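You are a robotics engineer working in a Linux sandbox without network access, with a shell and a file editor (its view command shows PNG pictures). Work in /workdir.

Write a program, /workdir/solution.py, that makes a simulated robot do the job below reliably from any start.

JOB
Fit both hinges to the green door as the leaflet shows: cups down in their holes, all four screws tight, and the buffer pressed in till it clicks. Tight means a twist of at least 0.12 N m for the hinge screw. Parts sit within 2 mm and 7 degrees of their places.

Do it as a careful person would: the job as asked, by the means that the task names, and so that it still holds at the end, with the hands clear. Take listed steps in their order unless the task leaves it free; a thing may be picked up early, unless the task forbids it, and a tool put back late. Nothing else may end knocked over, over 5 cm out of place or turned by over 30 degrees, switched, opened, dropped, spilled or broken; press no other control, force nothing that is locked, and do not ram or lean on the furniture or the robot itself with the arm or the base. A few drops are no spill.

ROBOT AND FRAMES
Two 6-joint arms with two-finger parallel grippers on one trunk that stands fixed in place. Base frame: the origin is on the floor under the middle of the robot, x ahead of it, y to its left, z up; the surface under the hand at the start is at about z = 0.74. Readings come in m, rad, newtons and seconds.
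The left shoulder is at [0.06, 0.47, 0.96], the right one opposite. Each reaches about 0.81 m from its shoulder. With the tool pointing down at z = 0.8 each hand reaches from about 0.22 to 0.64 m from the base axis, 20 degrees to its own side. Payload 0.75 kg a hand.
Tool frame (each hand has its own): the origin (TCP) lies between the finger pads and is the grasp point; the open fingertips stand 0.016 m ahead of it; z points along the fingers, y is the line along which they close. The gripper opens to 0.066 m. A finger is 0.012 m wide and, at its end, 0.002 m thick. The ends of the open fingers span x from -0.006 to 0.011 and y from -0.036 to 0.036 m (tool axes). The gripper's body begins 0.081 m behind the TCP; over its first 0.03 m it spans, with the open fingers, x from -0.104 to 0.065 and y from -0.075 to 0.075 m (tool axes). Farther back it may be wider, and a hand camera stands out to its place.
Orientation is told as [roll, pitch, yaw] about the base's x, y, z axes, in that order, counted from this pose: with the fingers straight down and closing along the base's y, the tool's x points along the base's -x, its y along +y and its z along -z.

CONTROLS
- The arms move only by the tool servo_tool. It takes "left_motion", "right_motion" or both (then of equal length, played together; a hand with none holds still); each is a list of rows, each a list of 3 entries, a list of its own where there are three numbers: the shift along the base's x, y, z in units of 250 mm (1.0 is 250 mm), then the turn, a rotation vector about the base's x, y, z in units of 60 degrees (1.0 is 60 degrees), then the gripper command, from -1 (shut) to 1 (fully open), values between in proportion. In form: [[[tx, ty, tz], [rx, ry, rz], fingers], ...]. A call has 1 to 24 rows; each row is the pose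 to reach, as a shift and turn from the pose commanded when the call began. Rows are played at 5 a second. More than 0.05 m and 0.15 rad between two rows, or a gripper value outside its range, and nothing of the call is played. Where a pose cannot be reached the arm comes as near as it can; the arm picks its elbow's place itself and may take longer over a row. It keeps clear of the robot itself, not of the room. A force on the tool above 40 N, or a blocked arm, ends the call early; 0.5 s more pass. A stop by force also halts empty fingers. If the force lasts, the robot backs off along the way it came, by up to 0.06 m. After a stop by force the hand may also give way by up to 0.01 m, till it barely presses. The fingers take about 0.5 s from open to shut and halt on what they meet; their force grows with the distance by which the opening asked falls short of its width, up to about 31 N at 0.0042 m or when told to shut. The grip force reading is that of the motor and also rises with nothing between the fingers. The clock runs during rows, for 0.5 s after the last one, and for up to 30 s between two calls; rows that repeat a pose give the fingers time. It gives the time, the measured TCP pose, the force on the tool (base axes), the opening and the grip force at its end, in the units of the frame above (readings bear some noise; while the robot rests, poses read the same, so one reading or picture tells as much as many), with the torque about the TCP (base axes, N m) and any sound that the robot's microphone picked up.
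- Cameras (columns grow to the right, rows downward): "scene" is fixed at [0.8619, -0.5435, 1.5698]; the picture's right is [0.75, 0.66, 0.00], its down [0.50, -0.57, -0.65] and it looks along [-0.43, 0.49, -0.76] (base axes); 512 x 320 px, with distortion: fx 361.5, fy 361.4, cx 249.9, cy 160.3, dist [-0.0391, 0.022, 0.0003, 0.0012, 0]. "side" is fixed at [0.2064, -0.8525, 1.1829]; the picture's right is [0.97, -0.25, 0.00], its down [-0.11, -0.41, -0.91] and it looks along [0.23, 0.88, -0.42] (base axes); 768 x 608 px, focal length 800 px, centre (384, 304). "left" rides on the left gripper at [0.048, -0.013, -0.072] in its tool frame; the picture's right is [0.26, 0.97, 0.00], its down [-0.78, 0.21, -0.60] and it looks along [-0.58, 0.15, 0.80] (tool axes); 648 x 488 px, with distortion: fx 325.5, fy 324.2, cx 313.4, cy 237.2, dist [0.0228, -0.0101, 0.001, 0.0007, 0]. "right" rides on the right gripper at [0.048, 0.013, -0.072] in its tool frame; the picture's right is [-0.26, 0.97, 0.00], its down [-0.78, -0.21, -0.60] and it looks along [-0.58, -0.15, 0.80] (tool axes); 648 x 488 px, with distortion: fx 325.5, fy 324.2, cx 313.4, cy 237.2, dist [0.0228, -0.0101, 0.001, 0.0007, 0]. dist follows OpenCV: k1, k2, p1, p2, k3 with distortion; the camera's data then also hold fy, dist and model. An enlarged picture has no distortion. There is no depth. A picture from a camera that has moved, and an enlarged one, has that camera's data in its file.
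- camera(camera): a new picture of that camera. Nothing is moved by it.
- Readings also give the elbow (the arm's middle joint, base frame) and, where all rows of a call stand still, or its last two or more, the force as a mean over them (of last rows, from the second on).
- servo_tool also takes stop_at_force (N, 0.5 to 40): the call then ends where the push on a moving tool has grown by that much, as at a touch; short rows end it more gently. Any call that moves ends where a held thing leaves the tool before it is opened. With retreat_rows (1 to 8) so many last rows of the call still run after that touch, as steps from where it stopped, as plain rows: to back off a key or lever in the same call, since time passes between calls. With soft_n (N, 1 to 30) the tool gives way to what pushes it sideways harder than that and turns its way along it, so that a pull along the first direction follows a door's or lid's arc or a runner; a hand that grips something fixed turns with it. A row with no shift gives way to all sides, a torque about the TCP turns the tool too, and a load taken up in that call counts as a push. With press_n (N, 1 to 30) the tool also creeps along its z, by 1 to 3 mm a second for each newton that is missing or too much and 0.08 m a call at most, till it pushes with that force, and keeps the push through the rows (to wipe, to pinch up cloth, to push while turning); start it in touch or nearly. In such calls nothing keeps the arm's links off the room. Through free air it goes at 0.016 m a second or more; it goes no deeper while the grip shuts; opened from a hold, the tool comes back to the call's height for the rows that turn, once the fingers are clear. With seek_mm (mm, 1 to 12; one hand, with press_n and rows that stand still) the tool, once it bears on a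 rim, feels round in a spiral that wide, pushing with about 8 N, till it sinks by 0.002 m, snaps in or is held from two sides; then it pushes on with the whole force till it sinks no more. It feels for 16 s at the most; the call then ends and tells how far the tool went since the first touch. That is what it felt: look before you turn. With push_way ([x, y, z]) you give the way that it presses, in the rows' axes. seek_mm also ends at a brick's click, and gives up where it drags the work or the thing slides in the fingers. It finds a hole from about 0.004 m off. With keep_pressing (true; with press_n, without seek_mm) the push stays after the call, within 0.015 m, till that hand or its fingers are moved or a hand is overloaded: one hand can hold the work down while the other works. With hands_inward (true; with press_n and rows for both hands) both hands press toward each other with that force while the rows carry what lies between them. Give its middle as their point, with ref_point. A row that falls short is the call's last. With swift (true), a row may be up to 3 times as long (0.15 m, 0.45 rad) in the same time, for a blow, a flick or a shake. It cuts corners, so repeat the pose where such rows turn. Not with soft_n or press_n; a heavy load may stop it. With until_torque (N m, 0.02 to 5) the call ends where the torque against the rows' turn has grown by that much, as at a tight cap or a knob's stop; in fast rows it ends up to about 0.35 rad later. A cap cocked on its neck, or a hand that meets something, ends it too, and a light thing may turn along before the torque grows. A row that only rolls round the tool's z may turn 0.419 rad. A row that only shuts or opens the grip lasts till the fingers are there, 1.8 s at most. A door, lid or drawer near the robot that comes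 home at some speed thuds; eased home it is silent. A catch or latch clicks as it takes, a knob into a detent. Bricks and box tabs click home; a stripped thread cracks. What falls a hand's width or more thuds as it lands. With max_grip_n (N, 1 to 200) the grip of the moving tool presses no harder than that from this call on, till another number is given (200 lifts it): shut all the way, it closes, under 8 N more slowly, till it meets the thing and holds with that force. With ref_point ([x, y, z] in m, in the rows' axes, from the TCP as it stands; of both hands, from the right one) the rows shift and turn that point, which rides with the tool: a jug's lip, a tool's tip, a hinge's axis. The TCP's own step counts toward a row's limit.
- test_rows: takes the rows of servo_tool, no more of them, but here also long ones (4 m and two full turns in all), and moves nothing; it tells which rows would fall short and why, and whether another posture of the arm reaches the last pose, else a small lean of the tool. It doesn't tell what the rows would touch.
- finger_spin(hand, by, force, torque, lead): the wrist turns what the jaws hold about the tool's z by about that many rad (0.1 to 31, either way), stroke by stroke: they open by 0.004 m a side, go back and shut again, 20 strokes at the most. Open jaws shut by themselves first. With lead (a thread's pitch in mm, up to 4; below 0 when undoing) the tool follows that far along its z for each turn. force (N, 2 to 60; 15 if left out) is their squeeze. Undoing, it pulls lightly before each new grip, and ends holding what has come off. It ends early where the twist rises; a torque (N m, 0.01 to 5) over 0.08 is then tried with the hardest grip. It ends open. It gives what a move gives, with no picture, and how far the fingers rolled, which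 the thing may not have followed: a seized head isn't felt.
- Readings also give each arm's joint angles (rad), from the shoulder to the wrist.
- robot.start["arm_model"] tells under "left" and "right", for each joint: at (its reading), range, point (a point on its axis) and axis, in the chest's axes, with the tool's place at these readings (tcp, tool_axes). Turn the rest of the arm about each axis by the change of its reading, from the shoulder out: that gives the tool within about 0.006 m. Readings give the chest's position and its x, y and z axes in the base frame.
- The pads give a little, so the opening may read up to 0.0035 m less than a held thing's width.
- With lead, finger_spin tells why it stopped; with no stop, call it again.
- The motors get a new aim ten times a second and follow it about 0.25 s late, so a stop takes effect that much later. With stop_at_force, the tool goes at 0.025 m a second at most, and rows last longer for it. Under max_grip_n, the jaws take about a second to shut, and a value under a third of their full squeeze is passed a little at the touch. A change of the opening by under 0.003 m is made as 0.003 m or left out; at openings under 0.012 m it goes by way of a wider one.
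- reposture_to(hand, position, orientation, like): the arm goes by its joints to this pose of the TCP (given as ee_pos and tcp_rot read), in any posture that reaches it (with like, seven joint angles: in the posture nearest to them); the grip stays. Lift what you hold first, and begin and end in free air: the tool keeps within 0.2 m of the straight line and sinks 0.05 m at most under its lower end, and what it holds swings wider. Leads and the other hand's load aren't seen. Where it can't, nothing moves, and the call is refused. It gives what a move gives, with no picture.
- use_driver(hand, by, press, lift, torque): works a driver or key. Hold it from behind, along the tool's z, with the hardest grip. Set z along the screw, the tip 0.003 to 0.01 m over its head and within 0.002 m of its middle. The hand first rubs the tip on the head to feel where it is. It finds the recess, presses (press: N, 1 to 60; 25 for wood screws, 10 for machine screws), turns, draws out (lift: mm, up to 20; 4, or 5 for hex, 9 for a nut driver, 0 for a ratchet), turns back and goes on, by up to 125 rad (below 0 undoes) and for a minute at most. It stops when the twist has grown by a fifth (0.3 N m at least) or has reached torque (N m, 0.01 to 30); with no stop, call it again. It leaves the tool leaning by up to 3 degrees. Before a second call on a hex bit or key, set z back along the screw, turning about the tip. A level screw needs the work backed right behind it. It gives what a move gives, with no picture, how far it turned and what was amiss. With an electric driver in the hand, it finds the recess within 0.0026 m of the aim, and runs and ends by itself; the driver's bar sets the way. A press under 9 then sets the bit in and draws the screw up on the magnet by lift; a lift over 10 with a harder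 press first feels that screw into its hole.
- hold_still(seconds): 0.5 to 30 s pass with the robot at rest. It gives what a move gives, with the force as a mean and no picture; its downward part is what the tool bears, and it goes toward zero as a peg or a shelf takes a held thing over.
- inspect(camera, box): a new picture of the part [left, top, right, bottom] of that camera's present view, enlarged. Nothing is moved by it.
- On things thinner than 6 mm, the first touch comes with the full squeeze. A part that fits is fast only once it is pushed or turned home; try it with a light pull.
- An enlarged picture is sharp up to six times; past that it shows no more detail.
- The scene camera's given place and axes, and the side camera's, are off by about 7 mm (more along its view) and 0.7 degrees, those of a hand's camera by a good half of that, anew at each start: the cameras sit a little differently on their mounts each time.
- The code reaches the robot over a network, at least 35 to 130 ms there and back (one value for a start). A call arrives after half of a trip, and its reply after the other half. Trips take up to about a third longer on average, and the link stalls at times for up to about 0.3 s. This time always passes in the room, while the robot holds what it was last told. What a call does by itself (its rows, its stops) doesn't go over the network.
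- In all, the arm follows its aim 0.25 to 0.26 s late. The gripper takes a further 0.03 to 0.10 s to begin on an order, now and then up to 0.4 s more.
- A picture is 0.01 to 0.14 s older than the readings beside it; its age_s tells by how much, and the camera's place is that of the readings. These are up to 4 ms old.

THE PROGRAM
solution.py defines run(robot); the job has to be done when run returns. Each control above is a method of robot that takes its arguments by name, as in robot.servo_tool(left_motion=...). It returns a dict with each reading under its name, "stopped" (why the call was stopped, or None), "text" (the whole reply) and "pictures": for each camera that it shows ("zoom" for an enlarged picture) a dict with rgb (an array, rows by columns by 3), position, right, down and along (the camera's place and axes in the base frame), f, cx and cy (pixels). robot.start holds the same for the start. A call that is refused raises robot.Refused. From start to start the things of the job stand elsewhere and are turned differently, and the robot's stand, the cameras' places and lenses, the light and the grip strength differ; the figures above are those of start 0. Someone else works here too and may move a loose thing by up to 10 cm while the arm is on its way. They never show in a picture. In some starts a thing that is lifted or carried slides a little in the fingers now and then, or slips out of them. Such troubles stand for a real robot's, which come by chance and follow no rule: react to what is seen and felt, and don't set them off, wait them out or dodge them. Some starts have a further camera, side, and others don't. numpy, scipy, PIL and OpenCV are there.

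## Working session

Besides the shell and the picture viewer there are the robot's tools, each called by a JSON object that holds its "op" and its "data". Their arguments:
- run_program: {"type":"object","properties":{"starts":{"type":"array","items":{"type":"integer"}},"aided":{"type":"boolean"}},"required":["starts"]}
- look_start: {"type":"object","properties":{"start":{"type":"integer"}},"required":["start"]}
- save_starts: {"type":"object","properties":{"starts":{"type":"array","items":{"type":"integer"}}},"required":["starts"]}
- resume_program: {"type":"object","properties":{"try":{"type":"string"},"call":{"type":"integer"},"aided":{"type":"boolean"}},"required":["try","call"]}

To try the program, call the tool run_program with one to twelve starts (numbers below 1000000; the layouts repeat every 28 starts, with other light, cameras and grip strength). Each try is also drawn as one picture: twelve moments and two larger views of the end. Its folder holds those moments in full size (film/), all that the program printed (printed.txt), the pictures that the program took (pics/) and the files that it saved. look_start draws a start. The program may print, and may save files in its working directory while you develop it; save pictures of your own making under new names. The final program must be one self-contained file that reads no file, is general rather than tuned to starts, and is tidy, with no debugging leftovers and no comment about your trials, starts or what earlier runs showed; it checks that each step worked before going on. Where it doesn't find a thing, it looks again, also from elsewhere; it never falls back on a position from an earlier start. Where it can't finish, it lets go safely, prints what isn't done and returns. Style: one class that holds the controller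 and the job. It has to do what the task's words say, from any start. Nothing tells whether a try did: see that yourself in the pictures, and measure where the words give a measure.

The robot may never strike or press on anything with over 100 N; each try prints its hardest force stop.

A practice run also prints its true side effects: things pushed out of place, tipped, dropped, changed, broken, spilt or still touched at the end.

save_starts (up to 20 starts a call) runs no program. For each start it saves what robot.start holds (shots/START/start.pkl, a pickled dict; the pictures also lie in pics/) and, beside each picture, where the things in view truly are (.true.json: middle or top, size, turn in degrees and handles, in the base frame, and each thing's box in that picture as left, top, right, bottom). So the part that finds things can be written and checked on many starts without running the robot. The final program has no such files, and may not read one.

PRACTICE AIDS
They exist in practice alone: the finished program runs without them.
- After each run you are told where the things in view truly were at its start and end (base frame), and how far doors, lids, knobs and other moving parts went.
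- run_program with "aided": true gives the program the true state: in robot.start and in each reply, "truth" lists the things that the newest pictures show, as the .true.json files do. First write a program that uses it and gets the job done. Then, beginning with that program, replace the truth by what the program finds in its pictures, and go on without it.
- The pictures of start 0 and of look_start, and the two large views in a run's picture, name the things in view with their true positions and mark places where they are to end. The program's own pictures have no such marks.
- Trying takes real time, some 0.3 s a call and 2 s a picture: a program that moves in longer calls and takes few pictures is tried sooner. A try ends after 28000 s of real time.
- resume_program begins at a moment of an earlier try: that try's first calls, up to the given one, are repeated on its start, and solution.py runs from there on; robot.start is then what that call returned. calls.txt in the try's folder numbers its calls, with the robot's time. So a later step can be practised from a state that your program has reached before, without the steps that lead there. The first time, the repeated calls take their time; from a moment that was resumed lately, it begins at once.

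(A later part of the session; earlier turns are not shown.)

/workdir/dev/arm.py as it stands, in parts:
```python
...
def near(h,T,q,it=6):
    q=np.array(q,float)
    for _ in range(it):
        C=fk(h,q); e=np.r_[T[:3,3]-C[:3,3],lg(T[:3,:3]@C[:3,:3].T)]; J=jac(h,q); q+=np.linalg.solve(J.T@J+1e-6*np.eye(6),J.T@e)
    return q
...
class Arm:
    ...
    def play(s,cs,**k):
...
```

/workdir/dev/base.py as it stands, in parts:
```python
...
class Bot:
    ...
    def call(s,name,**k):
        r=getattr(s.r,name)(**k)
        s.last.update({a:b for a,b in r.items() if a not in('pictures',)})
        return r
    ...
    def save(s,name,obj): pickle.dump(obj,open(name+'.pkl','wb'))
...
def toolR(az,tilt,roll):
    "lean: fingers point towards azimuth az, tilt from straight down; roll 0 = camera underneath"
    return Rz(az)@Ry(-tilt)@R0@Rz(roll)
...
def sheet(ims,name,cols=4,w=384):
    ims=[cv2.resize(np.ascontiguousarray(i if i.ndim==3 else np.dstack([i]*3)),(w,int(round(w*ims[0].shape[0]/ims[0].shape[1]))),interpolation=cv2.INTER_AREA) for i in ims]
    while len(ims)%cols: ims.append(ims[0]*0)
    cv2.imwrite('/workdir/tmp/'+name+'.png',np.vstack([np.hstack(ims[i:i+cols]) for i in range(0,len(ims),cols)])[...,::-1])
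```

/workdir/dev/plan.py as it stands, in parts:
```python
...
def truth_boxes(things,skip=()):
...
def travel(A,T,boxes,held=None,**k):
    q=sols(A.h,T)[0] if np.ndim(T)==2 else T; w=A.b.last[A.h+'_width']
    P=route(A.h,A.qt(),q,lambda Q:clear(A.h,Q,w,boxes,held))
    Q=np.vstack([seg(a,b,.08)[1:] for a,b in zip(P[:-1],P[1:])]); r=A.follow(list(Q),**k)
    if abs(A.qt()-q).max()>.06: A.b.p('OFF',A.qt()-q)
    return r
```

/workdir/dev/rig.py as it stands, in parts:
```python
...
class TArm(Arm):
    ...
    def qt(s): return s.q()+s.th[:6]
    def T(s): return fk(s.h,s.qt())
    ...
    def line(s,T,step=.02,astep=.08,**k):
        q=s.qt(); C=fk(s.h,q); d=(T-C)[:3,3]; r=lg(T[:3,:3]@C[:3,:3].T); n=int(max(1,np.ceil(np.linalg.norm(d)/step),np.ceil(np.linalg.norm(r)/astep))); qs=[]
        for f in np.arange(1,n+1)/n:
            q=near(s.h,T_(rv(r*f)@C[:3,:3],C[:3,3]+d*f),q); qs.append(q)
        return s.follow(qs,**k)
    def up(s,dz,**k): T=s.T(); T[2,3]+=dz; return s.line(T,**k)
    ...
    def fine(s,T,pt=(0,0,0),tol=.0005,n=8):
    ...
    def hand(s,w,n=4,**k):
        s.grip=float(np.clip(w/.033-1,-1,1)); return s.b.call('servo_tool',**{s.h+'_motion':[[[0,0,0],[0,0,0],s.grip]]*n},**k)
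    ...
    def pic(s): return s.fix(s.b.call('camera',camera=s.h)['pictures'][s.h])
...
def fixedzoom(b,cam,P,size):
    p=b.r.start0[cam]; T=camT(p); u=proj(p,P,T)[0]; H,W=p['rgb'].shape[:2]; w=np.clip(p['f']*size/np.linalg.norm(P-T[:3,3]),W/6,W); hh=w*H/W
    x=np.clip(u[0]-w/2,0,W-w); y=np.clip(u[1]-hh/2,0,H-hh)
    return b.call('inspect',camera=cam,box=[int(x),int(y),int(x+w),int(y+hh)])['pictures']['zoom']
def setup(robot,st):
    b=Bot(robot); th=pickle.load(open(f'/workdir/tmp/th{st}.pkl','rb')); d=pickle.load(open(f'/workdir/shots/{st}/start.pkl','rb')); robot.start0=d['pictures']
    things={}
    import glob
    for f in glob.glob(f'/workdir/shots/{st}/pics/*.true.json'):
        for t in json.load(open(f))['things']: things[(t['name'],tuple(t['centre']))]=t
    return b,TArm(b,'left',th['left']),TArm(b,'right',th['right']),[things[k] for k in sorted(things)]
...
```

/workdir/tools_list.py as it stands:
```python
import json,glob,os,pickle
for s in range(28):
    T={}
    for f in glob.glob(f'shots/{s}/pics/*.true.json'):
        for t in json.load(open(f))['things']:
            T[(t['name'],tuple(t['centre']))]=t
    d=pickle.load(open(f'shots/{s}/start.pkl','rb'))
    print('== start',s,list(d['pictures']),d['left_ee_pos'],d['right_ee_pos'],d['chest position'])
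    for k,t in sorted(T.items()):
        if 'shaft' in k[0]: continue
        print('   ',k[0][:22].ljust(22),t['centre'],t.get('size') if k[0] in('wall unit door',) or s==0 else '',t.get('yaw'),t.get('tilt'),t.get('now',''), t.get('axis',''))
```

```bash
cd /workdir; cat dev/calib.py dev/plan.py dev/meas.py dev/exp.py; python3 tools_list.py | head -60
```

```text
from arm import *
from scipy.ndimage import map_coordinates
from scipy.optimize import least_squares
np.set_printoptions(linewidth=200,suppress=True,precision=2)
DOOR=(.13,.1985,.018)
CUPS=np.array([[.107,.1148,0],[.107,-.1148,0]]); PILOTS=np.array([[.0976,s*.1148+k*.024,0] for s in(1,-1) for k in(1,-1)]); BUF=np.array([-.105,0,0])
def ex(x): return T_(rv(x[:3]),x[3:6])
def lo(T): return np.r_[lg(T[:3,:3]),T[:3,3]]
def door_model(eye,holes):
    P=[];N=[];K=[]
    for a in(0,1):
        for s in(1,-1):
            t=np.linspace(-1,1,int(DOOR[1-a]*700))*(DOOR[1-a]-.004); p=np.zeros((len(t),3)); p[:,a]=s*DOOR[a]; p[:,1-a]=t; p[:,2]=-DOOR[2]*(s*eye[a]>DOOR[a])
            n=np.zeros_like(p); n[:,a]=s; P.append(p);N.append(n);K.append(np.zeros(len(t)))
    if holes:
        for c,r in [(c,.0177) for c in CUPS]+[(BUF,.004)]:
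            a=np.linspace(0,2*np.pi,60 if r>.01 else 20,endpoint=False); u=np.c_[np.cos(a),np.sin(a),0*a]
            P.append(u*r+c);N.append(-u);K.append(np.full(len(a),r<.01))
    return np.vstack(P),np.vstack(N),np.concatenate(K)>0
def samp(im,S): return map_coordinates(im,[S[...,1],S[...,0]],order=1,cval=np.nan)
def inview(p,T,P):
    Q=ap(inv(T),P); H,W=p['rgb'].shape[:2]; z=np.maximum(Q[:,2],1e-6); u=Q[:,0]/z*p['f']+p['cx']; v=Q[:,1]/z*p['f']+p['cy']
    return (Q[:,2]>.02)&(u>0)&(u<W)&(v>0)&(v<H)
def door_fit(p,T,ws,prior=(.04,.012)):
    "camera pose in door frame -> pose, information"
    f=cv2.GaussianBlur(p['rgb'].astype('f4'),(0,0),.9); g=f[...,1]-f[...,0]; v=f.mean(2); T0=T.copy()
    G=np.stack(np.meshgrid(np.linspace(-.12,.12,40),np.linspace(-.19,.19,60),[0]),-1).reshape(-1,3); G=G[inview(p,T,G)]
    if len(G)<50: return None
    u=proj(p,G,T); gv,vv=samp(g,u),samp(v,u); top=vv>.6*np.nanpercentile(vv,80); g0,v0=np.median(gv[top]),np.median(vv[top])
    dark=cv2.dilate(cv2.morphologyEx((v<.3*v0).astype('u1'),cv2.MORPH_OPEN,np.ones((13,13))),np.ones((9,9))).astype('f4')
    W=1/np.repeat(prior,3)
    for w in ws:
        P,N,small=door_model(T[:3,3],w<8); ok=inview(p,T,P); P,N,small=P[ok],N[ok],small[ok]
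        if len(P)<30: return None
        u=proj(p,P,T); d=proj(p,P+np.cross([0,0,1],N)*1e-4,T)-u; n=np.c_[d[:,1],-d[:,0]]/np.linalg.norm(d,axis=1)[:,None]
        n*=-np.sign(((proj(p,P*[1,1,0]-N*1e-3,T)-u)*n).sum(1))[:,None]
        s=np.arange(-w-2,w+2.01,.5); S=u[:,None]+s[None,:,None]*n[:,None]
        Gs=np.where(small[:,None],samp(v,S)*.25,samp(g,S)); Gs[samp(dark,S)>0]=np.nan
        dG=np.nan_to_num(Gs[:,:-4]-Gs[:,4:],nan=-99); k=dG[:,1:-1].argmax(1)+1; i=np.arange(len(k)); a,b,c=dG[i,k-1],dG[i,k],dG[i,k+1]
        off=s[k+2]+.25*(a-c)/np.minimum(a-2*b+c,-1e-6); ok=(b>.04*v0)&(np.minimum(a,c)>0)&(abs(off)<w)&(Gs[i,np.maximum(k-2,0)]>.15*g0)
        if ok.sum()<30: return None
        P,n,e=P[ok],n[ok],(u+n*off[:,None])[ok]
        x=lo(inv(T0)@T); sc=max(w/6,.35)
        for it in range(6):
            f0=lambda x:((proj(p,P,T0@ex(x))-e)*n).sum(1)
            r=f0(x); J=np.array([(f0(x+1e-5*d)-r)/1e-5 for d in np.eye(6)]).T; wt=1/(1+(r/(sc*max(1,4-it)))**2)**2/(4*sc)**2
            H=J.T@(J*wt[:,None]); x=x-np.linalg.solve(H+np.diag(W**2),J.T@(wt*r)+W**2*x)
        T=T0@ex(x)
    return T,H,np.median(abs(r)),len(r)
SLOP=np.diag(np.r_[[.002]*3,[.0005]*3]**2)
def readq(h,p,q): return near(h,camT(p)@inv(TC[h]),q)
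def cam_of(h,q,th): return fk(h,q+th[:6])@ex(th[6:12])@TC[h]
def doorT(d): return T_(Rz(d[2]),[d[0],d[1],.758])
def calibrate(views,door,th=None,door_sd=.01,verbose=False):
    th={h:np.zeros(12) for h in SH} if th is None else th; door0=np.array(door,float); door=door0.copy()
    PR=np.r_[.02,.008,.012,.05,.03,.04,[.005]*3,[.004]*3]
    for ws in((45,30,18,10,5,3),(14,7,3,2),(5,3,2)):
        M=[]
        for h,q,p in views:
            r=door_fit(p,inv(doorT(door))@cam_of(h,q,th[h]),ws)
            if r is None or r[2]>.6: continue
            e,V=np.linalg.eigh(r[1]@np.linalg.inv(np.eye(6)+SLOP@r[1])); M.append((h,q,r[0],(V*np.sqrt(np.maximum(e,0))).T))
        def res(x):
            t={'left':x[:12],'right':x[12:24]}; Dn=inv(doorT(x[24:]))
            r=np.array([L@lo(inv(T)@Dn@cam_of(h,q,t[h])) for h,q,T,L in M]); n=(r**2).sum(1)/9+1e-9
            return np.r_[(r*np.sqrt(np.log1p(n)/n)[:,None]).ravel(),x[:12]/PR,x[12:24]/PR,(x[24:]-door0)/door_sd/[1,1,3]]
        r=least_squares(res,np.r_[th['left'],th['right'],door],x_scale=.01); th={'left':r.x[:12],'right':r.x[12:24]}; door=r.x[24:]
        if verbose: print(len(M),np.round(np.linalg.norm(r.fun[:-27].reshape(-1,6),axis=1),1))
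    return th,door
if __name__=='__main__':
    for st in(0,9):
        c,R=pickle.load(open(f'../runs/006_start{st}/recs.pkl','rb'))
        views=[(r['h'],readq(r['h'],r['pic'],q6(r['last'][r['h']+'_joint angles'])),r['pic']) for r in R]
        t=time.time(); th,door=calibrate(views,[c[0]+.008,c[1]-.008,.02],verbose=True); print(time.time()-t,(door-[c[0],c[1],0])*1e3)
        th,door=calibrate(views,[c[0],c[1],0],th,door_sd=1e-5)
        for h in SH: print(th[h][:9]/D,th[h][9:]*1e3)
        pickle.dump(th,open(f'../tmp/th{st}.pkl','wb'))
from rig import *
def chain(h,Q):
    A=np.atleast_2d(Q)*sgn(h); n=len(A); T=np.tile(np.eye(4),(n,1,1)); out=[]
    for j,(ax,p) in enumerate(((2,SH[h]),(1,[0,0,0]),(1,[.05955,0,.3]),(2,[0,0,.2]),(1,[0,0,.1]),(2,[0,0,.1997]))):
        M=np.tile(np.eye(4),(n,1,1)); c,s=np.cos(A[:,j]),np.sin(A[:,j]); a,b=((0,1) if ax==2 else (2,0))
        M[:,a,a]=c;M[:,b,b]=c;M[:,a,b]=-s;M[:,b,a]=s;M[:,:3,3]=p; T=T@M; out.append(T)
    return out
def hand_balls(w):
    B=[]
    for s in(1,-1):
        for xt,xb in((-.001,-.02),(.008,.021)):
            for f in(0,.07,.15,.25,.38,.52,.68,.85,1): r=.001+.011*f; B.append([xt+(xb-xt)*f,s*(w/2+.001+.016*f),.015-.069*f,r])
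        B+=[[x,s*(w/2+.017),-.069,.014] for x in(-.01,.01)]
    B+=[[x,y,-.09,.016] for x in(-.007,.007) for y in np.linspace(-.064,.064,8)]
    B+=[[.052,y,-.086,.014] for y in(-.013,.013)]
    B+=[[x,y,z,.017] for x,z in((-.098,-.117),(-.076,-.128),(-.052,-.128)) for y in(-.01,.01)]
    B+=[[-.008,0,-.118,.032],[0,0,-.155,.034],[0,0,-.195,.036]]
    return np.array(B)
def balls(h,Q,w,held=None):
    F=chain(h,Q); B=hand_balls(w)
    if held is not None: B=np.vstack([B,held])
    fore=np.array([[0,0,z,.033] for z in np.arange(0,.29,.04)])
    P=np.concatenate([np.einsum('nij,mj->nmi',T[:,:3,:3],b[:,:3])+T[:,None,:3,3] for T,b in((F[5],B),(F[2],fore))],1)
    return P,np.r_[B[:,3],fore[:,3]]
def boxdist(P,T,half):
    d=np.abs((P-T[:3,3])@T[:3,:3])-half; return np.linalg.norm(np.maximum(d,0),axis=-1)+np.minimum(d.max(-1),0)
def clear(h,Q,w,boxes,held=None,other=None):
    P,r=balls(h,Q,w,held); d=P[...,2]-.74
    for T,half in boxes: d=np.minimum(d,boxdist(P,T,half))
    d=(d-r).min(1)
    if other is not None: d=np.minimum(d,(np.linalg.norm(P[:,::3,None]-other[0][::3],axis=-1)-r[::3,None]-other[1][::3]).min((1,2))-.04)
    return d
def seg(a,b,step=.03): return a+(b-a)*np.linspace(0,1,int(np.ceil(abs(b-a).max()/step))+2)[:,None]
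def route(h,a,b,cl,margin=.02,rng=np.random.default_rng(0)):
    ca,cb=cl(np.array([a,b]))
    def free(x,y):
        Q=seg(x,y); m=np.minimum(margin,np.minimum(ca-.002+.06*abs(Q-a).max(1),cb-.002+.06*abs(Q-b).max(1))); return (cl(Q)>m).all()
    if free(a,b): return [a,b]
    N=[[a],[b]]; par=[[-1],[-1]]
    def trace(k,i): return [] if i<0 else trace(k,par[k][i])+[N[k][i]]
    for it in range(1500):
        k=it%2; f=rng.random(); x=a+(b-a)*f+rng.normal(0,.2+it/1500,6)*[.5,1,1,1,1,1]+[0,-.2,-.1,0,0,0]; x=np.clip(x,np.maximum(LO+.05,[-9,-9,.4,-9,.25,-9]),HI-.05)
        ids=[]
        for t in(k,1-k):
            i=int(np.argmin(np.linalg.norm(np.array(N[t])-x,axis=1)))
            if t==k and abs(x-N[t][i]).max()>.8: x=N[t][i]+(x-N[t][i])*.8/abs(x-N[t][i]).max()
            if not free(N[t][i],x): break
            N[t].append(x); par[t].append(i); ids.append(1)
        if len(ids)==2:
            P=trace(0,len(N[0])-1)+trace(1,len(N[1])-1)[::-1][1:]; out=[P[0]]; i=0
            while i<len(P)-1:
                i=next(j for j in range(len(P)-1,i,-1) if j==i+1 or free(P[i],P[j])); out.append(P[i])
            return out
def truth_boxes(things,skip=()):
    out=[]
    for t in things:
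        if 'size' not in t or t['name'] in('leaflet',) or any(np.linalg.norm(np.array(t['centre'][:2])-np.array(s)[:2])<.012 for s in skip): continue
        half=np.array(t['size'])/2
        if t['tilt']>20: half=np.array([half.max(),half.max(),(t['foot_top_z'][1]-t['foot_top_z'][0])/2])
        out.append((T_(Rz(t['yaw']*D),t['centre']),half))
        if t['name']=='wall unit door': out.append((T_(Ry(-48*D),np.array(t['centre'])+[.33,.1,.124]),np.array([.17,.26,.01])))
    return out
def sols(h,T,margin=.06): return [q for q in ik(h,T,margin) if q[4]>.2 and q[2]>.3]
def travel(A,T,boxes,held=None,**k):
    q=sols(A.h,T)[0] if np.ndim(T)==2 else T; w=A.b.last[A.h+'_width']
    P=route(A.h,A.qt(),q,lambda Q:clear(A.h,Q,w,boxes,held))
    Q=np.vstack([seg(a,b,.08)[1:] for a,b in zip(P[:-1],P[1:])]); r=A.follow(list(Q),**k)
    if abs(A.qt()-q).max()>.06: A.b.p('OFF',A.qt()-q)
    return r
from calib import *
import glob
def loadrun(run,h,st,pat='zoom'):
    th=pickle.load(open(f'/workdir/tmp/th{st}.pkl','rb')); out=[]
    for f in sorted(glob.glob(f'/workdir/runs/{run}/pics/*{pat}.png')):
        p=loadpic(f); hh=h(len(out)) if callable(h) else h; T=camT(p)@inv(TC[hh]); S=ik(hh,T,-.05); S=sorted(S,key=lambda q:abs(q[3]))
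        p['T']=cam_of(hh,S[0],th[hh]) if S else camT(p); out.append(p)
    return out
def rect(p,O,ex_,ey_,ext,res):
    a=np.arange(ext[0],ext[1],res); b=np.arange(ext[3],ext[2],-res); X,Y=np.meshgrid(a,b); P=np.asarray(O)+X.reshape(-1,1)*ex_+Y.reshape(-1,1)*ey_
    u=proj(p,P,p['T']).reshape(*X.shape,2).astype('f4'); im=cv2.remap(p['rgb'],u[...,0],u[...,1],cv2.INTER_CUBIC)
    for v in np.arange(-.2,.2,.01):
        for w in np.arange(-.2,.2,.01): cv2.circle(im,(int((v-ext[0])/res),int((ext[3]-w)/res)),1 if abs(v)>1e-6 or abs(w)>1e-6 else 3,(255,0,0),-1)
    return im
if __name__=='__main__':
    P=loadrun('011_start9',lambda i:'left' if i<16 else 'right',9); pickle.dump(P,open('../tmp/P011.pkl','wb'))
    a=190*D; e1=np.array([np.cos(a),np.sin(a),0]); e2=np.array([-np.sin(a),np.cos(a),0]); O=np.array([.367,.286,.753])-e1*.003
    ims=[rect(P[i],O,e2,-e1,(-.04,.04,-.04,.04),.00016) for i in(8,9,10)]
    ims+=[rect(P[i],O+e2*y,e1,np.array([0,0,1.]),(-.05,.05,-.02,.08),.0002) for i,y in((4,.0),(5,0))]+[rect(P[7],O+e1*.01,e2,np.array([0,0,1.]),(-.05,.05,-.02,.08),.0002)]
    sheet(ims,'a',3,500)
from rig import *
def run(robot):
    b,L,R,th=setup(robot,9); out=[]
    cam=robot.start['pictures']['side']['position']; P=np.array([.42,-.3,1.0]); d=unit(P-cam); r=unit(np.cross(d,[0,0,1])); dn=np.cross(d,r)
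    for Rm in (np.array([-r,d,dn]).T,np.array([-d,-r,dn]).T):
        if np.linalg.det(Rm)<0: Rm[:,1]*=-1
        R.go(T_(Rm,P+dn*.06))
        for w in(.066,.011):
            R.hand(w); p=fixedzoom(b,'side',ap(R.T(),[0,0,-.09]),.36); p['tool']=R.T(); p['T']=camT(p); out.append(p)
    for w in(.066,.04,.017,.011,0):
        R.hand(w); out.append(R.pic()); b.p(w,b.last['right_width'],b.last['right_grip_force'])
    out.append(R.zoom(ap(R.T(),[0,0,.005]),.05))
    b.save('pics',out)
== start 0 ['scene', 'right', 'left', 'side'] [0.284, 0.0556, 1.08] [0.3884, -0.3204, 1.0534] [-0.0002, -0.0001, 0.96]
    concealed hinge        [0.426, 0.445, 0.763] [0.066, 0.046, 0.085] 63.0 90  
    concealed hinge        [0.722, 0.323, 0.783] [0.066, 0.046, 0.085] 64.0 0  
    cross screwdriver      [0.745, -0.357, 0.841] [0.032, 0.028, 0.19] -83.0 1  
    door buffer            [0.464, -0.42, 0.748] [0.016, 0.016, 0.02] 9.0 90  
    electric cross screwdr [0.733, -0.274, 0.899] [0.042, 0.042, 0.134] -83.0 0  
    hinge screw            [0.386, -0.18, 0.744] [0.011, 0.011, 0.017] -137.0 77  
    hinge screw            [0.389, -0.262, 0.744] [0.011, 0.011, 0.017] -49.0 77  
    hinge screw            [0.438, -0.378, 0.744] [0.011, 0.011, 0.017] 162.0 77  
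    hinge screw            [0.6, -0.245, 0.744] [0.011, 0.011, 0.017] -126.0 76  
    screw block            [0.495, -0.3, 0.749] [0.09, 0.14, 0.018] -90.0 0  
    tool block             [0.74, -0.316, 0.775] [0.19, 0.07, 0.07] -83.0 0  
    wall unit door         [0.555, 0.0, 0.749] [0.397, 0.26, 0.018] -90.0 0  
    way bar (green end pus [0.729, -0.274, 0.848] None None None 0.005 [-0.99, -0.13, -0.01]
== start 1 ['scene', 'right', 'left', 'side'] [0.2886, 0.0127, 1.0424] [0.3435, -0.3643, 1.0404] [0.0001, -0.0001, 0.96]
    concealed hinge        [0.339, 0.119, 0.772]  163.0 60  
    concealed hinge        [0.562, 0.312, 0.783]  157.0 0  
    cross screwdriver      [0.589, -0.497, 0.841]  -105.0 1  
    door buffer            [0.277, -0.397, 0.748]  -145.0 90  
    electric cross screwdr [0.609, -0.416, 0.899]  -105.0 0  
    hinge block            [0.465, 0.21, 0.749]  -90.0 0  
    hinge screw            [0.299, -0.231, 0.744]  104.0 77  
    hinge screw            [0.303, -0.323, 0.744]  103.0 77  
    hinge screw            [0.417, -0.512, 0.744]  36.0 76  
    hinge screw            [0.607, -0.325, 0.744]  101.0 77  
    screw block            [0.395, -0.4, 0.749]  -90.0 0  
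    tool block             [0.599, -0.457, 0.775]  -105.0 0  
    wall unit door         [0.455, -0.1, 0.749] [0.397, 0.26, 0.018] -90.0 0  
    way bar (green end pus [0.605, -0.415, 0.848]  None None 0.005 [-0.97, 0.26, -0.01]
== start 2 ['scene', 'right', 'left', 'side'] [0.3905, 0.1464, 0.9727] [0.3067, -0.1769, 1.0599] [-0.0, 0.0003, 0.9599]
    concealed hinge        [0.453, 0.541, 0.783]  -102.0 0  
    concealed hinge        [0.668, 0.38, 0.783]  52.0 0  
    cross screwdriver      [0.618, -0.298, 0.841]  -95.0 1  
    door buffer            [0.465, -0.297, 0.748]  -140.0 90  
    electric cross screwdr [0.625, -0.215, 0.899]  -95.0 0  
    hinge block            [0.515, 0.41, 0.749]  -90.0 0  
    hinge screw            [0.35, 0.055, 0.744]  -74.0 77  
    hinge screw            [0.351, -0.198, 0.744]  66.0 77  
    hinge screw            [0.357, -0.119, 0.744]  70.0 77  
    hinge screw            [0.418, -0.283, 0.744]  -140.0 77  
    screw block            [0.445, -0.2, 0.749]  -90.0 0  
    tool block             [0.622, -0.257, 0.775]  -95.0 0  
    wall unit door         [0.505, 0.1, 0.749] [0.397, 0.26, 0.018] -90.0 0  
    way bar (green end pus [0.62, -0.214, 0.848]  None None 0.005 [-1.0, 0.09, -0.01]
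== start 3 ['scene', 'right', 'left', 'side'] [0.3655, 0.2022, 1.0375] [0.3303, -0.1231, 0.9837] [-0.0, -0.0, 0.9599]
    concealed hinge        [0.485, 0.599, 0.762]  18.0 90  
    concealed hinge        [0.584, 0.366, 0.783]  -81.0 0  
    cross screwdriver      [0.596, -0.276, 0.841]  -98.0 1  
    door buffer            [0.297, -0.141, 0.748]  28.0 90  
    electric cross screwdr [0.606, -0.193, 0.899]  -98.0 0  
    hinge block            [0.447, 0.451, 0.749]  -96.0 0  
    hinge screw            [0.278, -0.212, 0.744]  109.0 77  
    hinge screw            [0.291, -0.088, 0.744]  142.0 77  
    hinge screw            [0.321, -0.274, 0.744]  49.0 77  
    hinge screw            [0.497, -0.183, 0.744]  178.0 77  
    screw block            [0.395, -0.2, 0.749]  -90.0 0  
    tool block             [0.601, -0.235, 0.775]  -98.0 0  
    wall unit door         [0.455, 0.1, 0.749] [0.397, 0.26, 0.018] -90.0 0  
    way bar (green end pus [0.601, -0.193, 0.848]  None None 0.005 [-0.99, 0.13, -0.01]
== start 4 ['scene', 'right', 'left', 'side'] [0.3831, 0.6337, 1.0008] [0.4103, -0.3457, 1.0528] [-0.0001, -0.0, 0.96]Traceback (most recent call last):
  File "/workdir/tools_list.py", line 8, in <module>
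    print('== start',s,list(d['pictures']),d['left_ee_pos'],d['right_ee_pos'],d['chest position'])
    ~~~~~^^^^^^^^^^^^^^^^^^^^^^^^^^^^^^^^^^^^^^^^^^^^^^^^^^^^^^^^^^^^^^^^^^^^^^^^^^^^^^^^^^^^^^^^^
BrokenPipeError: [Errno 32] Broken pipe
```

View /workdir/start0/pics/000_scene.png

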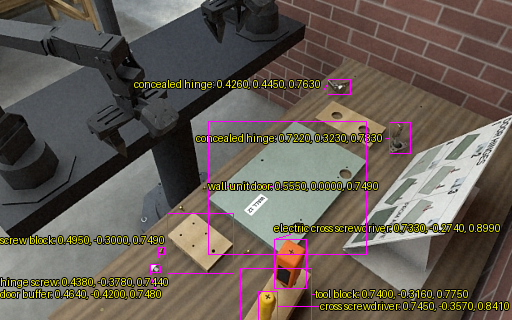

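View /workdir/start0/pics/000_side.png

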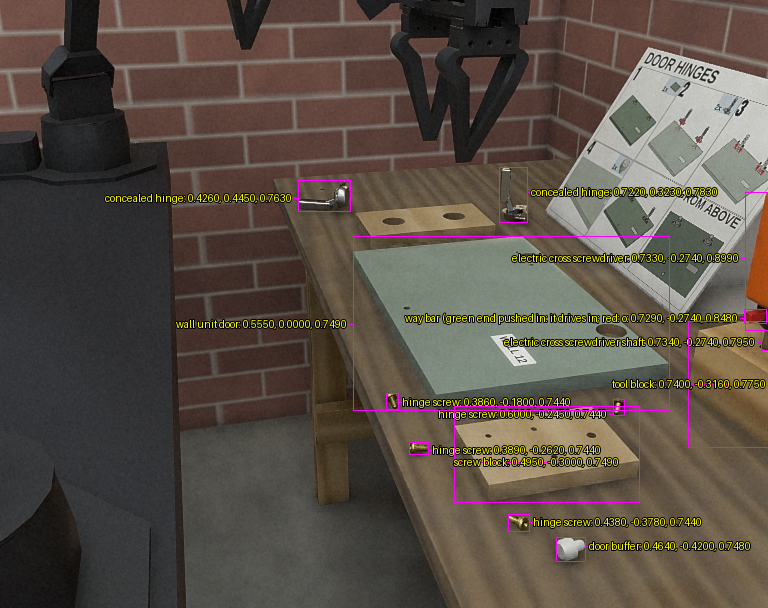

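```bash
cd /workdir; python3 tools_list.py > tmp/list.txt; grep -E "==|door  |electric|hinge   " tmp/list.txt | awk '{ if ($1=="==") printf "\n%s: ", $3; else { gsub(/ +/," "); gsub(/\[0.066, 0.046, 0.085\]|\[0.397, 0.26, 0.018\]|\[0.042, 0.042, 0.134\]|concealed |wall unit |cross screwdr/,""); printf "%s |", $0 } }'; echo; cat start0/pics/000_scene.json | head -c 1200; ls start0 start0/pics
```

```text
0:  hinge [0.426, 0.445, 0.763]  63.0 90  | hinge [0.722, 0.323, 0.783]  64.0 0  | electric  [0.733, -0.274, 0.899]  -83.0 0  | door [0.555, 0.0, 0.749]  -90.0 0  |
1:  hinge [0.339, 0.119, 0.772] 163.0 60  | hinge [0.562, 0.312, 0.783] 157.0 0  | electric  [0.609, -0.416, 0.899] -105.0 0  | door [0.455, -0.1, 0.749]  -90.0 0  |
2:  hinge [0.453, 0.541, 0.783] -102.0 0  | hinge [0.668, 0.38, 0.783] 52.0 0  | electric  [0.625, -0.215, 0.899] -95.0 0  | door [0.505, 0.1, 0.749]  -90.0 0  |
3:  hinge [0.485, 0.599, 0.762] 18.0 90  | hinge [0.584, 0.366, 0.783] -81.0 0  | electric  [0.606, -0.193, 0.899] -98.0 0  | door [0.455, 0.1, 0.749]  -90.0 0  |
4:  hinge [0.515, 0.451, 0.783] -171.0 0  | hinge [0.767, 0.273, 0.783] 64.0 0  | electric  [0.693, -0.315, 0.899] -115.0 0  |
5:  hinge [0.381, 0.328, 0.763] 11.0 90  | hinge [0.507, 0.454, 0.763] 71.0 90  | electric  [0.647, -0.311, 0.899] -73.0 0  | door [0.505, 0.0, 0.749]  -90.0 0  |
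6:  hinge [0.468, 0.26, 0.786] -94.0 11  | hinge [0.624, 0.382, 0.763] -35.0 90  | electric  [0.571, -0.39, 0.899] -82.0 0  | door [0.505, -0.05, 0.749]  -90.0 0  |
7:  hinge [0.338, 0.355, 0.783] -120.0 0  | hinge [0.636, 0.395, 0.783] -134.0 0  | electric  [0.702, -0.187, 0.899] -111.0 0  | door [0.455, 0.1, 0.749]  -90.0 0  |
8:  hinge [0.474, 0.224, 0.783] 53.0 0  | hinge [0.647, 0.386, 0.783] -152.0 0  | door [0.605, -0.05, 0.749]  -90.0 0  |
9:  hinge [0.367, 0.286, 0.783] 100.0 0  | hinge [0.511, 0.436, 0.783] 157.0 0  | electric  [0.675, -0.316, 0.899] -84.0 0  | door [0.505, 0.0, 0.749]  -90.0 0  |
10:  hinge [0.451, 0.332, 0.786] 4.0 11  | hinge [0.634, 0.4, 0.783] -157.0 0  | electric  [0.54, -0.197, 0.899] -97.0 0  | door [0.455, 0.1, 0.749]  -90.0 0  |
11:  hinge [0.38, 0.458, 0.762] 98.0 90  | hinge [0.679, 0.295, 0.783] 138.0 0  | electric  [0.657, -0.319, 0.899] -121.0 0  | door [0.505, 0.0, 0.749]  -90.0 0  |
12:  hinge [0.365, 0.311, 0.783] 106.0 0  | hinge [0.763, 0.41, 0.783] -100.0 0  | electric  [0.723, -0.239, 0.899] -111.0 0  | door [0.505, 0.05, 0.749]  -90.0 0  |
13:  hinge [0.382, 0.347, 0.763] 64.0 90  | hinge [0.628, 0.43, 0.783] 177.0 0  | electric  [0.724, -0.257, 0.899] -52.0 0  | door [0.505, 0.0, 0.749]  -90.0 0  |
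14:  hinge [0.389, 0.484, 0.783] -155.0 0  | hinge [0.707, 0.359, 0.783] 108.0 0  | electric  [0.636, -0.243, 0.899] -80.0 0  | door [0.505, 0.05, 0.749]  -90.0 0  |
15:  hinge [0.375, 0.263, 0.763] 132.0 90  | hinge [0.605, 0.477, 0.783] 133.0 0  | electric  [0.709, -0.262, 0.899] -75.0 0  | door [0.505, 0.05, 0.749]  -90.0 0  |
16:  hinge [0.406, 0.476, 0.783] -99.0 0  | hinge [0.695, 0.428, 0.783] -150.0 0  | electric  [0.685, -0.252, 0.899] -111.0 0  | door [0.505, 0.05, 0.749]  -90.0 0  |
17:  hinge [0.656, 0.429, 0.783] -154.0 0  | hinge [0.675, 0.249, 0.762] -160.0 90  | electric  [0.595, -0.243, 0.899] -54.0 0  | door [0.505, 0.05, 0.749]  -90.0 0  |
18:  hinge [0.378, 0.278, 0.783] 98.0 0  | hinge [0.709, 0.339, 0.783] -28.0 0  | electric  [0.671, -0.279, 0.899] -63.0 0  | door [0.505, 0.0, 0.749]  -90.0 0  |
19:  hinge [0.375, 0.362, 0.763] 101.0 90  | hinge [0.703, 0.292, 0.783] -132.0 0  | electric  [0.744, -0.284, 0.899] -85.0 0  | door [0.555, 0.0, 0.749]  -90.0 0  |
20:  hinge [0.397, 0.18, 0.789] -94.0 0  | hinge [0.414, 0.33, 0.783] 93.0 0  | electric  [0.708, -0.382, 0.899] -88.0 0  | door [0.505, -0.1, 0.749]  -90.0 0  |
21:  hinge [0.413, 0.346, 0.789] -56.0 0  | hinge [0.712, 0.348, 0.783] 177.0 0  | electric  [0.613, -0.236, 0.899] -80.0 0  | door [0.505, 0.05, 0.749]  -90.0 0  |
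22:  hinge [0.431, 0.338, 0.763] 53.0 90  | hinge [0.64, 0.192, 0.783] -166.0 0  | electric  [0.638, -0.384, 0.899] -73.0 0  | door [0.505, -0.1, 0.749]  -90.0 0  |
23:  hinge [0.476, 0.471, 0.783] 99.0 0  | hinge [0.634, 0.47, 0.783] 108.0 0  | door [0.505, 0.05, 0.749]  -90.0 0  |
24:  hinge [0.38, 0.411, 0.762] -2.0 90  | hinge [0.682, 0.311, 0.783] 100.0 0  | electric  [0.69, -0.249, 0.899] -90.0 0  | door [0.505, 0.0, 0.749]  -90.0 0  |
25:  hinge [0.627, 0.333, 0.783] 21.0 0  | hinge [0.697, 0.192, 0.783] 60.0 0  | electric  [0.76, -0.362, 0.899] -100.0 0  |
26:  hinge [0.42, 0.518, 0.762] 27.0 90  | hinge [0.666, 0.317, 0.783] 47.0 0  | electric  [0.627, -0.263, 0.899] -68.0 0  | door [0.505, 0.05, 0.749]  -90.0 0  |
27:  hinge [0.462, 0.446, 0.783] -120.0 0  | hinge [0.561, 0.472, 0.783] -172.0 0  | electric  [0.687, -0.252, 0.899] -73.0 0  | door [0.505, 0.05, 0.749]  -90.0 0  |
{"position": [0.8619, -0.5435, 1.5698], "right": [0.7544, 0.6564, 0.0], "down": [0.4962, -0.5703, -0.6546], "along": [-0.4297, 0.4938, -0.756], "f": 361.5, "cx": 249.9, "cy": 160.3, "fy": 361.4, "dist": [-0.0391, 0.022, 0.0003, 0.0012, 0], "model": "radial", "age_s": 0.098}start0:
pics

start0/pics:
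000_left.json
000_left.png
000_right.json
000_right.png
000_scene.json
000_scene.png
000_side.json
000_side.png
```

```bash
cd /workdir; cat > dev/exp.py <<'E'
from plan import *
def show(b,tag,*names):
    b.call('camera',camera='side')
    for t in b.last['truth']:
        if any(t['name'].startswith(n) for n in names): b.p(tag,t['name'],t.get('centre'),t.get('yaw'),t.get('tilt'),{k:v for k,v in t.items() if k not in('name','centre','yaw','tilt','box','size')})
def run(robot):
    b,L,R,th=setup(robot,9); out=[]; boxes=truth_boxes(th)
    az=6*D; Rm=toolR(az,78*D,np.pi); G=T_(Rm,np.array([.675,-.316,.862])-Rm[:,2]*.008)
    pre=G.copy(); pre[:3,3]-=Rm[:,2]*.07
    travel(R,pre,boxes); b.p(R.fine(pre)); out.append(R.pic())
    R.line(G); b.p(R.fine(G)); out.append(R.pic())
    r=R.hand(0,6); b.p(r['text']); out.append(R.pic()); show(b,'grip','electric')
    R.load=.3
    R.up(.09,step=.01); b.p(b.last['text'],R.T()[:3,3]); out.append(R.pic()); show(b,'lift','electric')
    out.append(fixedzoom(b,'side',R.T()[:3,3]-[0,0,.03],.35))
    b.save('pics',out); sheet([p['rgb'] for p in out],'a',3,520)
E
rm -f tmp/a.png
```

```text
(no output)
```

{"op": "run_program", "data": {"starts": [9], "aided": true}}

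```text
start 9: the program ran to its end; ended at 34 s after 27 calls; force stops 0; side effects: dr tools power is still touched; picture: runs/013_start9/film.png
truly, at the start (base frame, m): concealed hinge middle [0.367, 0.286, 0.783], turned 100.0 degrees; concealed hinge middle [0.511, 0.436, 0.783], turned 157.0 degrees; hinge screw middle [0.469, -0.432, 0.744], turned 95.0 degrees; hinge screw middle [0.402, -0.437, 0.744], turned -177.0 degrees; hinge screw middle [0.335, -0.115, 0.744], turned 168.0 degrees; hinge screw middle [0.513, -0.386, 0.744], turned -54.0 degrees; door buffer middle [0.421, -0.222, 0.748], turned 171.0 degrees; screw block middle [0.445, -0.3, 0.749], turned -90.0 degrees; electric cross screwdriver middle [0.675, -0.316, 0.899], turned -84.0 degrees; way bar (green end pushed in: it drives in; red: o middle [0.67, -0.316, 0.848], slid to 0.005 (shut -0.005, open 0.005); wall unit door middle [0.505, 0.0, 0.749], turned -90.0 degrees; cross screwdriver middle [0.684, -0.399, 0.841], turned -84.0 degrees; electric cross screwdriver shaft middle [0.676, -0.316, 0.795], turned to -0.0 degrees (shut 0.0, open 360.0); tool block middle [0.68, -0.358, 0.775], turned -84.0 degrees
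truly, at the end (base frame, m): concealed hinge middle [0.367, 0.286, 0.783], turned 100.0 degrees; concealed hinge middle [0.511, 0.436, 0.783], turned 157.0 degrees; hinge screw middle [0.469, -0.432, 0.744], turned 95.0 degrees; hinge screw middle [0.402, -0.437, 0.744], turned -177.0 degrees; hinge screw middle [0.335, -0.115, 0.744], turned 168.0 degrees; hinge screw middle [0.513, -0.386, 0.744], turned -54.0 degrees; door buffer middle [0.421, -0.222, 0.748], turned 171.0 degrees; way bar (green end pushed in: it drives in; red: o middle [0.671, -0.316, 0.929], slid to 0.005 (shut -0.005, open 0.005); electric cross screwdriver middle [0.676, -0.316, 0.98], turned -84.0 degrees; electric cross screwdriver shaft middle [0.676, -0.316, 0.876], turned to 0.3 degrees (shut 0.0, open 360.0); cross screwdriver middle [0.684, -0.399, 0.841], turned -84.0 degrees; tool block middle [0.68, -0.358, 0.775], turned -84.0 degrees; screw block middle [0.445, -0.3, 0.749], turned -90.0 degrees; wall unit door middle [0.505, 0.0, 0.749], turned -90.0 degrees; leaflet middle [0.845, 0.07, 0.873], turned -88.0 degrees
truly, parts that move: way bar (green end pushed in: it drives in; red: o slides from -5 (shut) to 5 (open) mm: 5 at the start, 5 to 5 on the way, 5 at the end; electric cross screwdriver shaft turns from 0 (shut) to 360 (open) degrees: -0 at the start, -0 to 0.3 on the way, 0.3 at the end
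```

```bash
cd /workdir; cat runs/013_start9/log.txt; ls -la tmp/a.png; cat runs/013_start9/calls.txt | cut -c1-150 | tail -8
```

```text
[0.28 0.01 0.06]
[0.37 0.47 1.94]
t: 30.6
left_ee_pos: [0.2882, 0.0264, 1.0367]
left_tcp_rot: [0.017, 0.012, -0.003]
left_wrist_force: [1.0, 0.3, 0.0]
left_mean force: [0.15, -0.22, 0.07]
left_ft_torque: [0.02, -0.02, 0.03]
left_width: 0.0659
left_grip_force: 0.0
left_joint angles: [1.094, 0.552, 0.0, 0.846, 0.003, 1.766, 1.091]
left_elbow: [0.1549, 0.285, 1.1838]
right_ee_pos: [0.6688, -0.3058, 0.8674]
right_tcp_rot: [-0.164, 1.405, 3.112]
right_wrist_force: [0.7, -0.1, 0.4]
right_mean force: [1.13, 0.43, 0.19]
right_ft_torque: [0.05, -0.11, -0.04]
right_width: 0.0417
right_grip_force: 33.3
right_joint angles: [0.321, 0.763, 0.0, 1.712, -2.875, 0.756, -0.14]
right_elbow: [0.2979, -0.391, 1.1359]
right joints allow a turn about the tool's z of: [3.142, -2.793]
chest position: [-0.0001, 0.0, 0.96]
chest axes: [[1.0, 0.0, 0.0], [0.0, 1.0, 0.0], [0.0, 0.0, 1.0]]
grip electric cross screwdriver [0.675, -0.316, 0.899] -84.0 0 {'foot_top_z': [0.832, 0.966]}
grip electric cross screwdriver shaft [0.676, -0.316, 0.795] None None {'moves': 'turns', 'axis': [-0.01, 0.0, 1.0], 'pivot': [0.676, -0.316, 0.746], 'now': 0.3, 'shut_open': [0.0, 360.0]}
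t: 33.4
left_ee_pos: [0.2882, 0.0264, 1.0367]
left_tcp_rot: [0.017, 0.012, -0.003]
left_wrist_force: [0.0, -0.2, 0.5]
left_ft_torque: [0.0, -0.02, -0.02]
left_width: 0.0659
left_grip_force: 0.1
left_joint angles: [1.094, 0.552, 0.0, 0.846, 0.003, 1.766, 1.091]
left_elbow: [0.1549, 0.285, 1.1838]
right_ee_pos: [0.6697, -0.3066, 0.9479]
right_tcp_rot: [-0.141, 1.396, 3.131]
right_wrist_force: [3.9, 0.5, -5.3]
right_ft_torque: [0.03, -0.08, -0.01]
right_width: 0.0417
right_grip_force: 32.9
right_joint angles: [0.319, 0.569, 0.0, 1.724, -2.798, 0.574, -0.236]
right_elbow: [0.261, -0.403, 1.181]
right joints allow a turn about the tool's z of: [3.316, -2.793]
chest position: [0.0, 0.0, 0.96]
chest axes: [[1.0, 0.0, -0.0001], [0.0, 1.0, 0.0], [0.0001, 0.0, 1.0]] [ 0.67 -0.32  0.95]
lift electric cross screwdriver [0.676, -0.316, 0.98] -84.0 0 {'foot_top_z': [0.912, 1.047]}
lift electric cross screwdriver shaft [0.676, -0.316, 0.876] None None {'moves': 'turns', 'axis': [0.0, 0.0, 1.0], 'pivot': [0.675, -0.316, 0.827], 'now': 0.3, 'shut_open': [0.0, 360.0]}
-rw-r--r-- 1 agent agent 1396192 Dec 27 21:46 tmp/a.png
20 28.6 s camera
21 30.6 s servo_tool
22 30.7 s camera
23 30.8 s camera
24 33.4 s servo_tool
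25 33.4 s camera
26 33.5 s camera
27 33.6 s inspect
```

View /workdir/tmp/a.png

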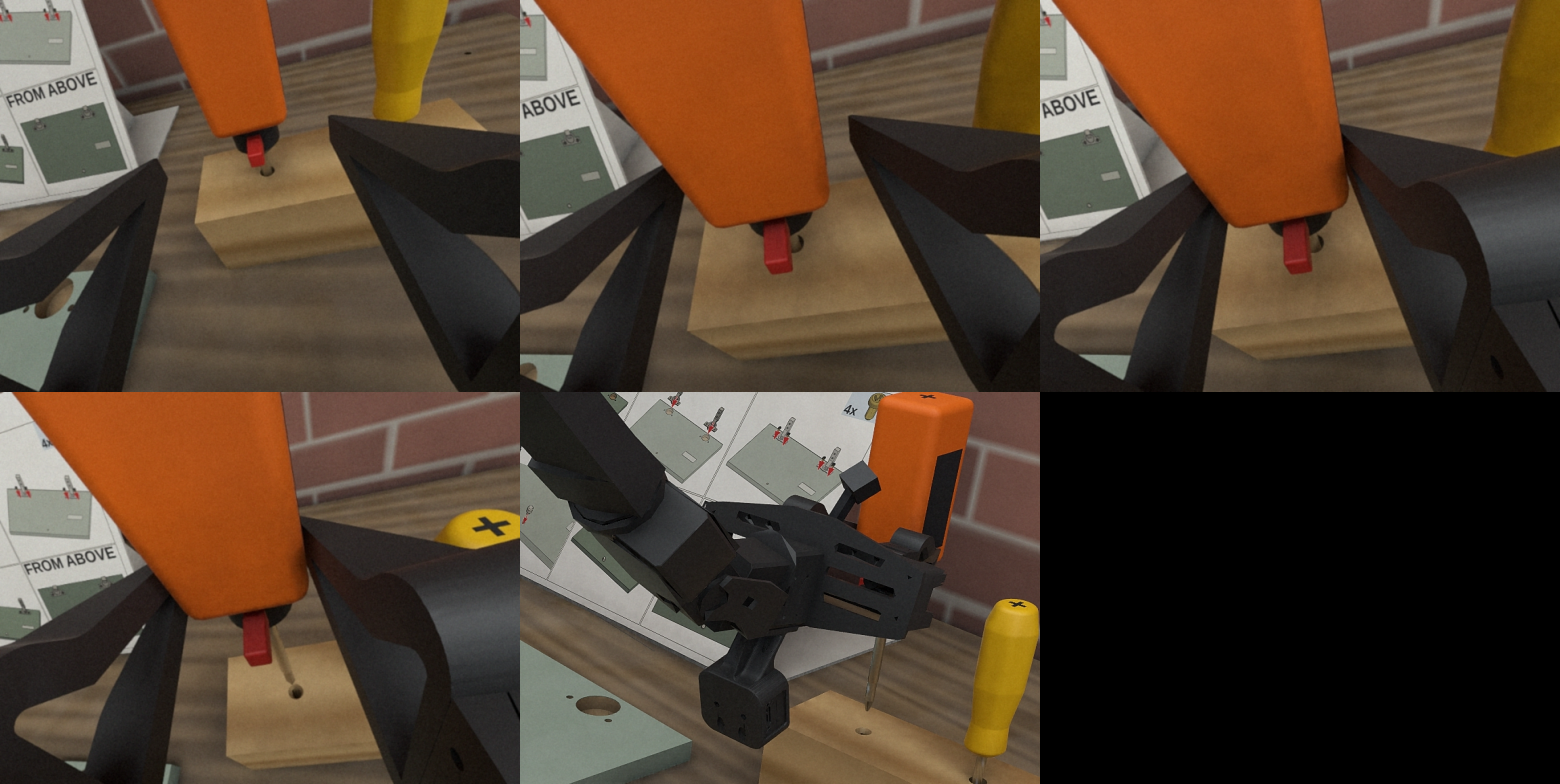

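```bash
cd /workdir; cat >> dev/plan.py <<'E'
def show(b,tag,*names,cam='side'):
    b.call('camera',camera=cam)
    for t in b.last['truth']:
        if any(t['name'].startswith(n) for n in names): b.p(tag,t['name'][:30],t.get('centre'),t.get('yaw'),t.get('tilt'),{k:v for k,v in t.items() if k in('axis','pivot','now','foot_top_z')})
def brief(b,h):
    t=[l for l in b.last['text'].split('\n') if not l.startswith(('left','right','chest','t:'))]
    return ' '.join(str(x) for x in(b.last['t'],'F',b.last[h+'_wrist_force'],'M',b.last[h+'_ft_torque'],'w',b.last[h+'_width'],*t))
def push(A,q,F,pt,hold=3,**k):
    c=q-A.th[:6]-A.sag(q)+np.array([3,3.05,2.8,5,5,5])*1e-3*(jac(A.h,q,pt)[:3].T@np.asarray(F,float)); pc=near(A.h,A.cmd,A.q())
    n=int(np.ceil(np.linalg.norm((fk(A.h,c)-A.cmd)[:3,3])/.01+1e-6)); return A.play([pc+(c-pc)*f for f in np.arange(1,n+1)/n]+[c]*hold,**k)
E
cat > dev/exp.py <<'E'
from plan import *
def run(robot):
    b,L,R,th=setup(robot,9); out=[]; boxes=truth_boxes(th,skip=[(.675,-.316)]); R.load=.3; R.cmd=fk('right',R.q()-R.sag(R.q()))
    T0=R.T(); tip=ap(inv(T0),[.675,-.316,.827]); b.p(tip)
    def at(P,az): Rm=Rz(az)@T0[:3,:3]; return T_(Rm,np.array(P)-Rm@tip)
    R.line(at([.6,-.316,.85],0)); R.line(at([.56,-.1,.78],0)); b.p(R.qt()); R.fine(at([.56,-.1,.762],0),tip); show(b,'above','electric')
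    q=near('right',at([.56,-.1,.758],0),R.qt())
    for F in(0,4,8,12,16,20,0):
        push(R,q,[0,0,-F],tip); b.p(F,brief(b,'right'),ap(R.T(),tip)*1e3); show(b,F,'electric cross screwdriver s')
    R.up(.02); out.append(R.pic())
    try: b.call('use_driver',hand='right',by=6,press=5,lift=20,torque=.2); b.p(brief(b,'right'),ap(R.T(),tip)*1e3)
    except robot.Refused as e: b.p('REF',e)
    out.append(fixedzoom(b,'side',R.T()[:3,3]-[0,0,.03],.35))
    b.save('pics',out); sheet([p['rgb'] for p in out],'a',3,520)
E
rm -f tmp/a.png
```

```text
(no output)
```

{"op": "resume_program", "data": {"try": "013_start9", "call": 27, "aided": true}}

```text
start 9: the program ran to its end; ended at 137 s after 29 calls; force stops 0; side effects: dr tools power is still touched; picture: runs/014_start9/film.png
truly, at the start (base frame, m): concealed hinge middle [0.367, 0.286, 0.783], turned 100.0 degrees; concealed hinge middle [0.511, 0.436, 0.783], turned 157.0 degrees; hinge screw middle [0.469, -0.432, 0.744], turned 95.0 degrees; hinge screw middle [0.402, -0.437, 0.744], turned -177.0 degrees; hinge screw middle [0.335, -0.115, 0.744], turned 168.0 degrees; hinge screw middle [0.513, -0.386, 0.744], turned -54.0 degrees; door buffer middle [0.421, -0.222, 0.748], turned 171.0 degrees; screw block middle [0.445, -0.3, 0.749], turned -90.0 degrees; electric cross screwdriver middle [0.675, -0.316, 0.899], turned -84.0 degrees; way bar (green end pushed in: it drives in; red: o middle [0.67, -0.316, 0.848], slid to 0.005 (shut -0.005, open 0.005); wall unit door middle [0.505, 0.0, 0.749], turned -90.0 degrees; cross screwdriver middle [0.684, -0.399, 0.841], turned -84.0 degrees; electric cross screwdriver shaft middle [0.676, -0.316, 0.795], turned to -0.0 degrees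 (shut 0.0, open 360.0); tool block middle [0.68, -0.358, 0.775], turned -84.0 degrees
truly, at the end (base frame, m): concealed hinge middle [0.367, 0.286, 0.783], turned 100.0 degrees; concealed hinge middle [0.511, 0.436, 0.783], turned 157.0 degrees; hinge screw middle [0.469, -0.432, 0.744], turned 95.0 degrees; hinge screw middle [0.402, -0.437, 0.744], turned -177.0 degrees; hinge screw middle [0.335, -0.115, 0.744], turned 168.0 degrees; hinge screw middle [0.513, -0.386, 0.744], turned -54.0 degrees; door buffer middle [0.421, -0.222, 0.748], turned 171.0 degrees; way bar (green end pushed in: it drives in; red: o middle [0.575, -0.071, 0.854], slid to 0.005 (shut -0.005, open 0.005); electric cross screwdriver middle [0.564, -0.069, 0.903], turned -93.0 degrees; electric cross screwdriver shaft middle [0.597, -0.073, 0.805], turned to -695.3 degrees (shut 0.0, open 360.0); wall unit door middle [0.505, 0.0, 0.749], turned -90.0 degrees; screw block middle [0.445, -0.3, 0.749], turned -90.0 degrees; leaflet middle [0.845, 0.07, 0.873], turned -88.0 degrees; tool block middle [0.68, -0.358, 0.775], turned -84.0 degrees; cross screwdriver middle [0.684, -0.399, 0.841], turned -84.0 degrees; hinge block middle [0.515, 0.31, 0.749], turned -90.0 degrees
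truly, parts that move: way bar (green end pushed in: it drives in; red: o slides from -5 (shut) to 5 (open) mm: 5 at the start, 5 to 5 on the way, 5 at the end; electric cross screwdriver shaft turns from 0 (shut) to 360 (open) degrees: -0 at the start, -695.3 to 0.3 on the way, -695.3 at the end
```

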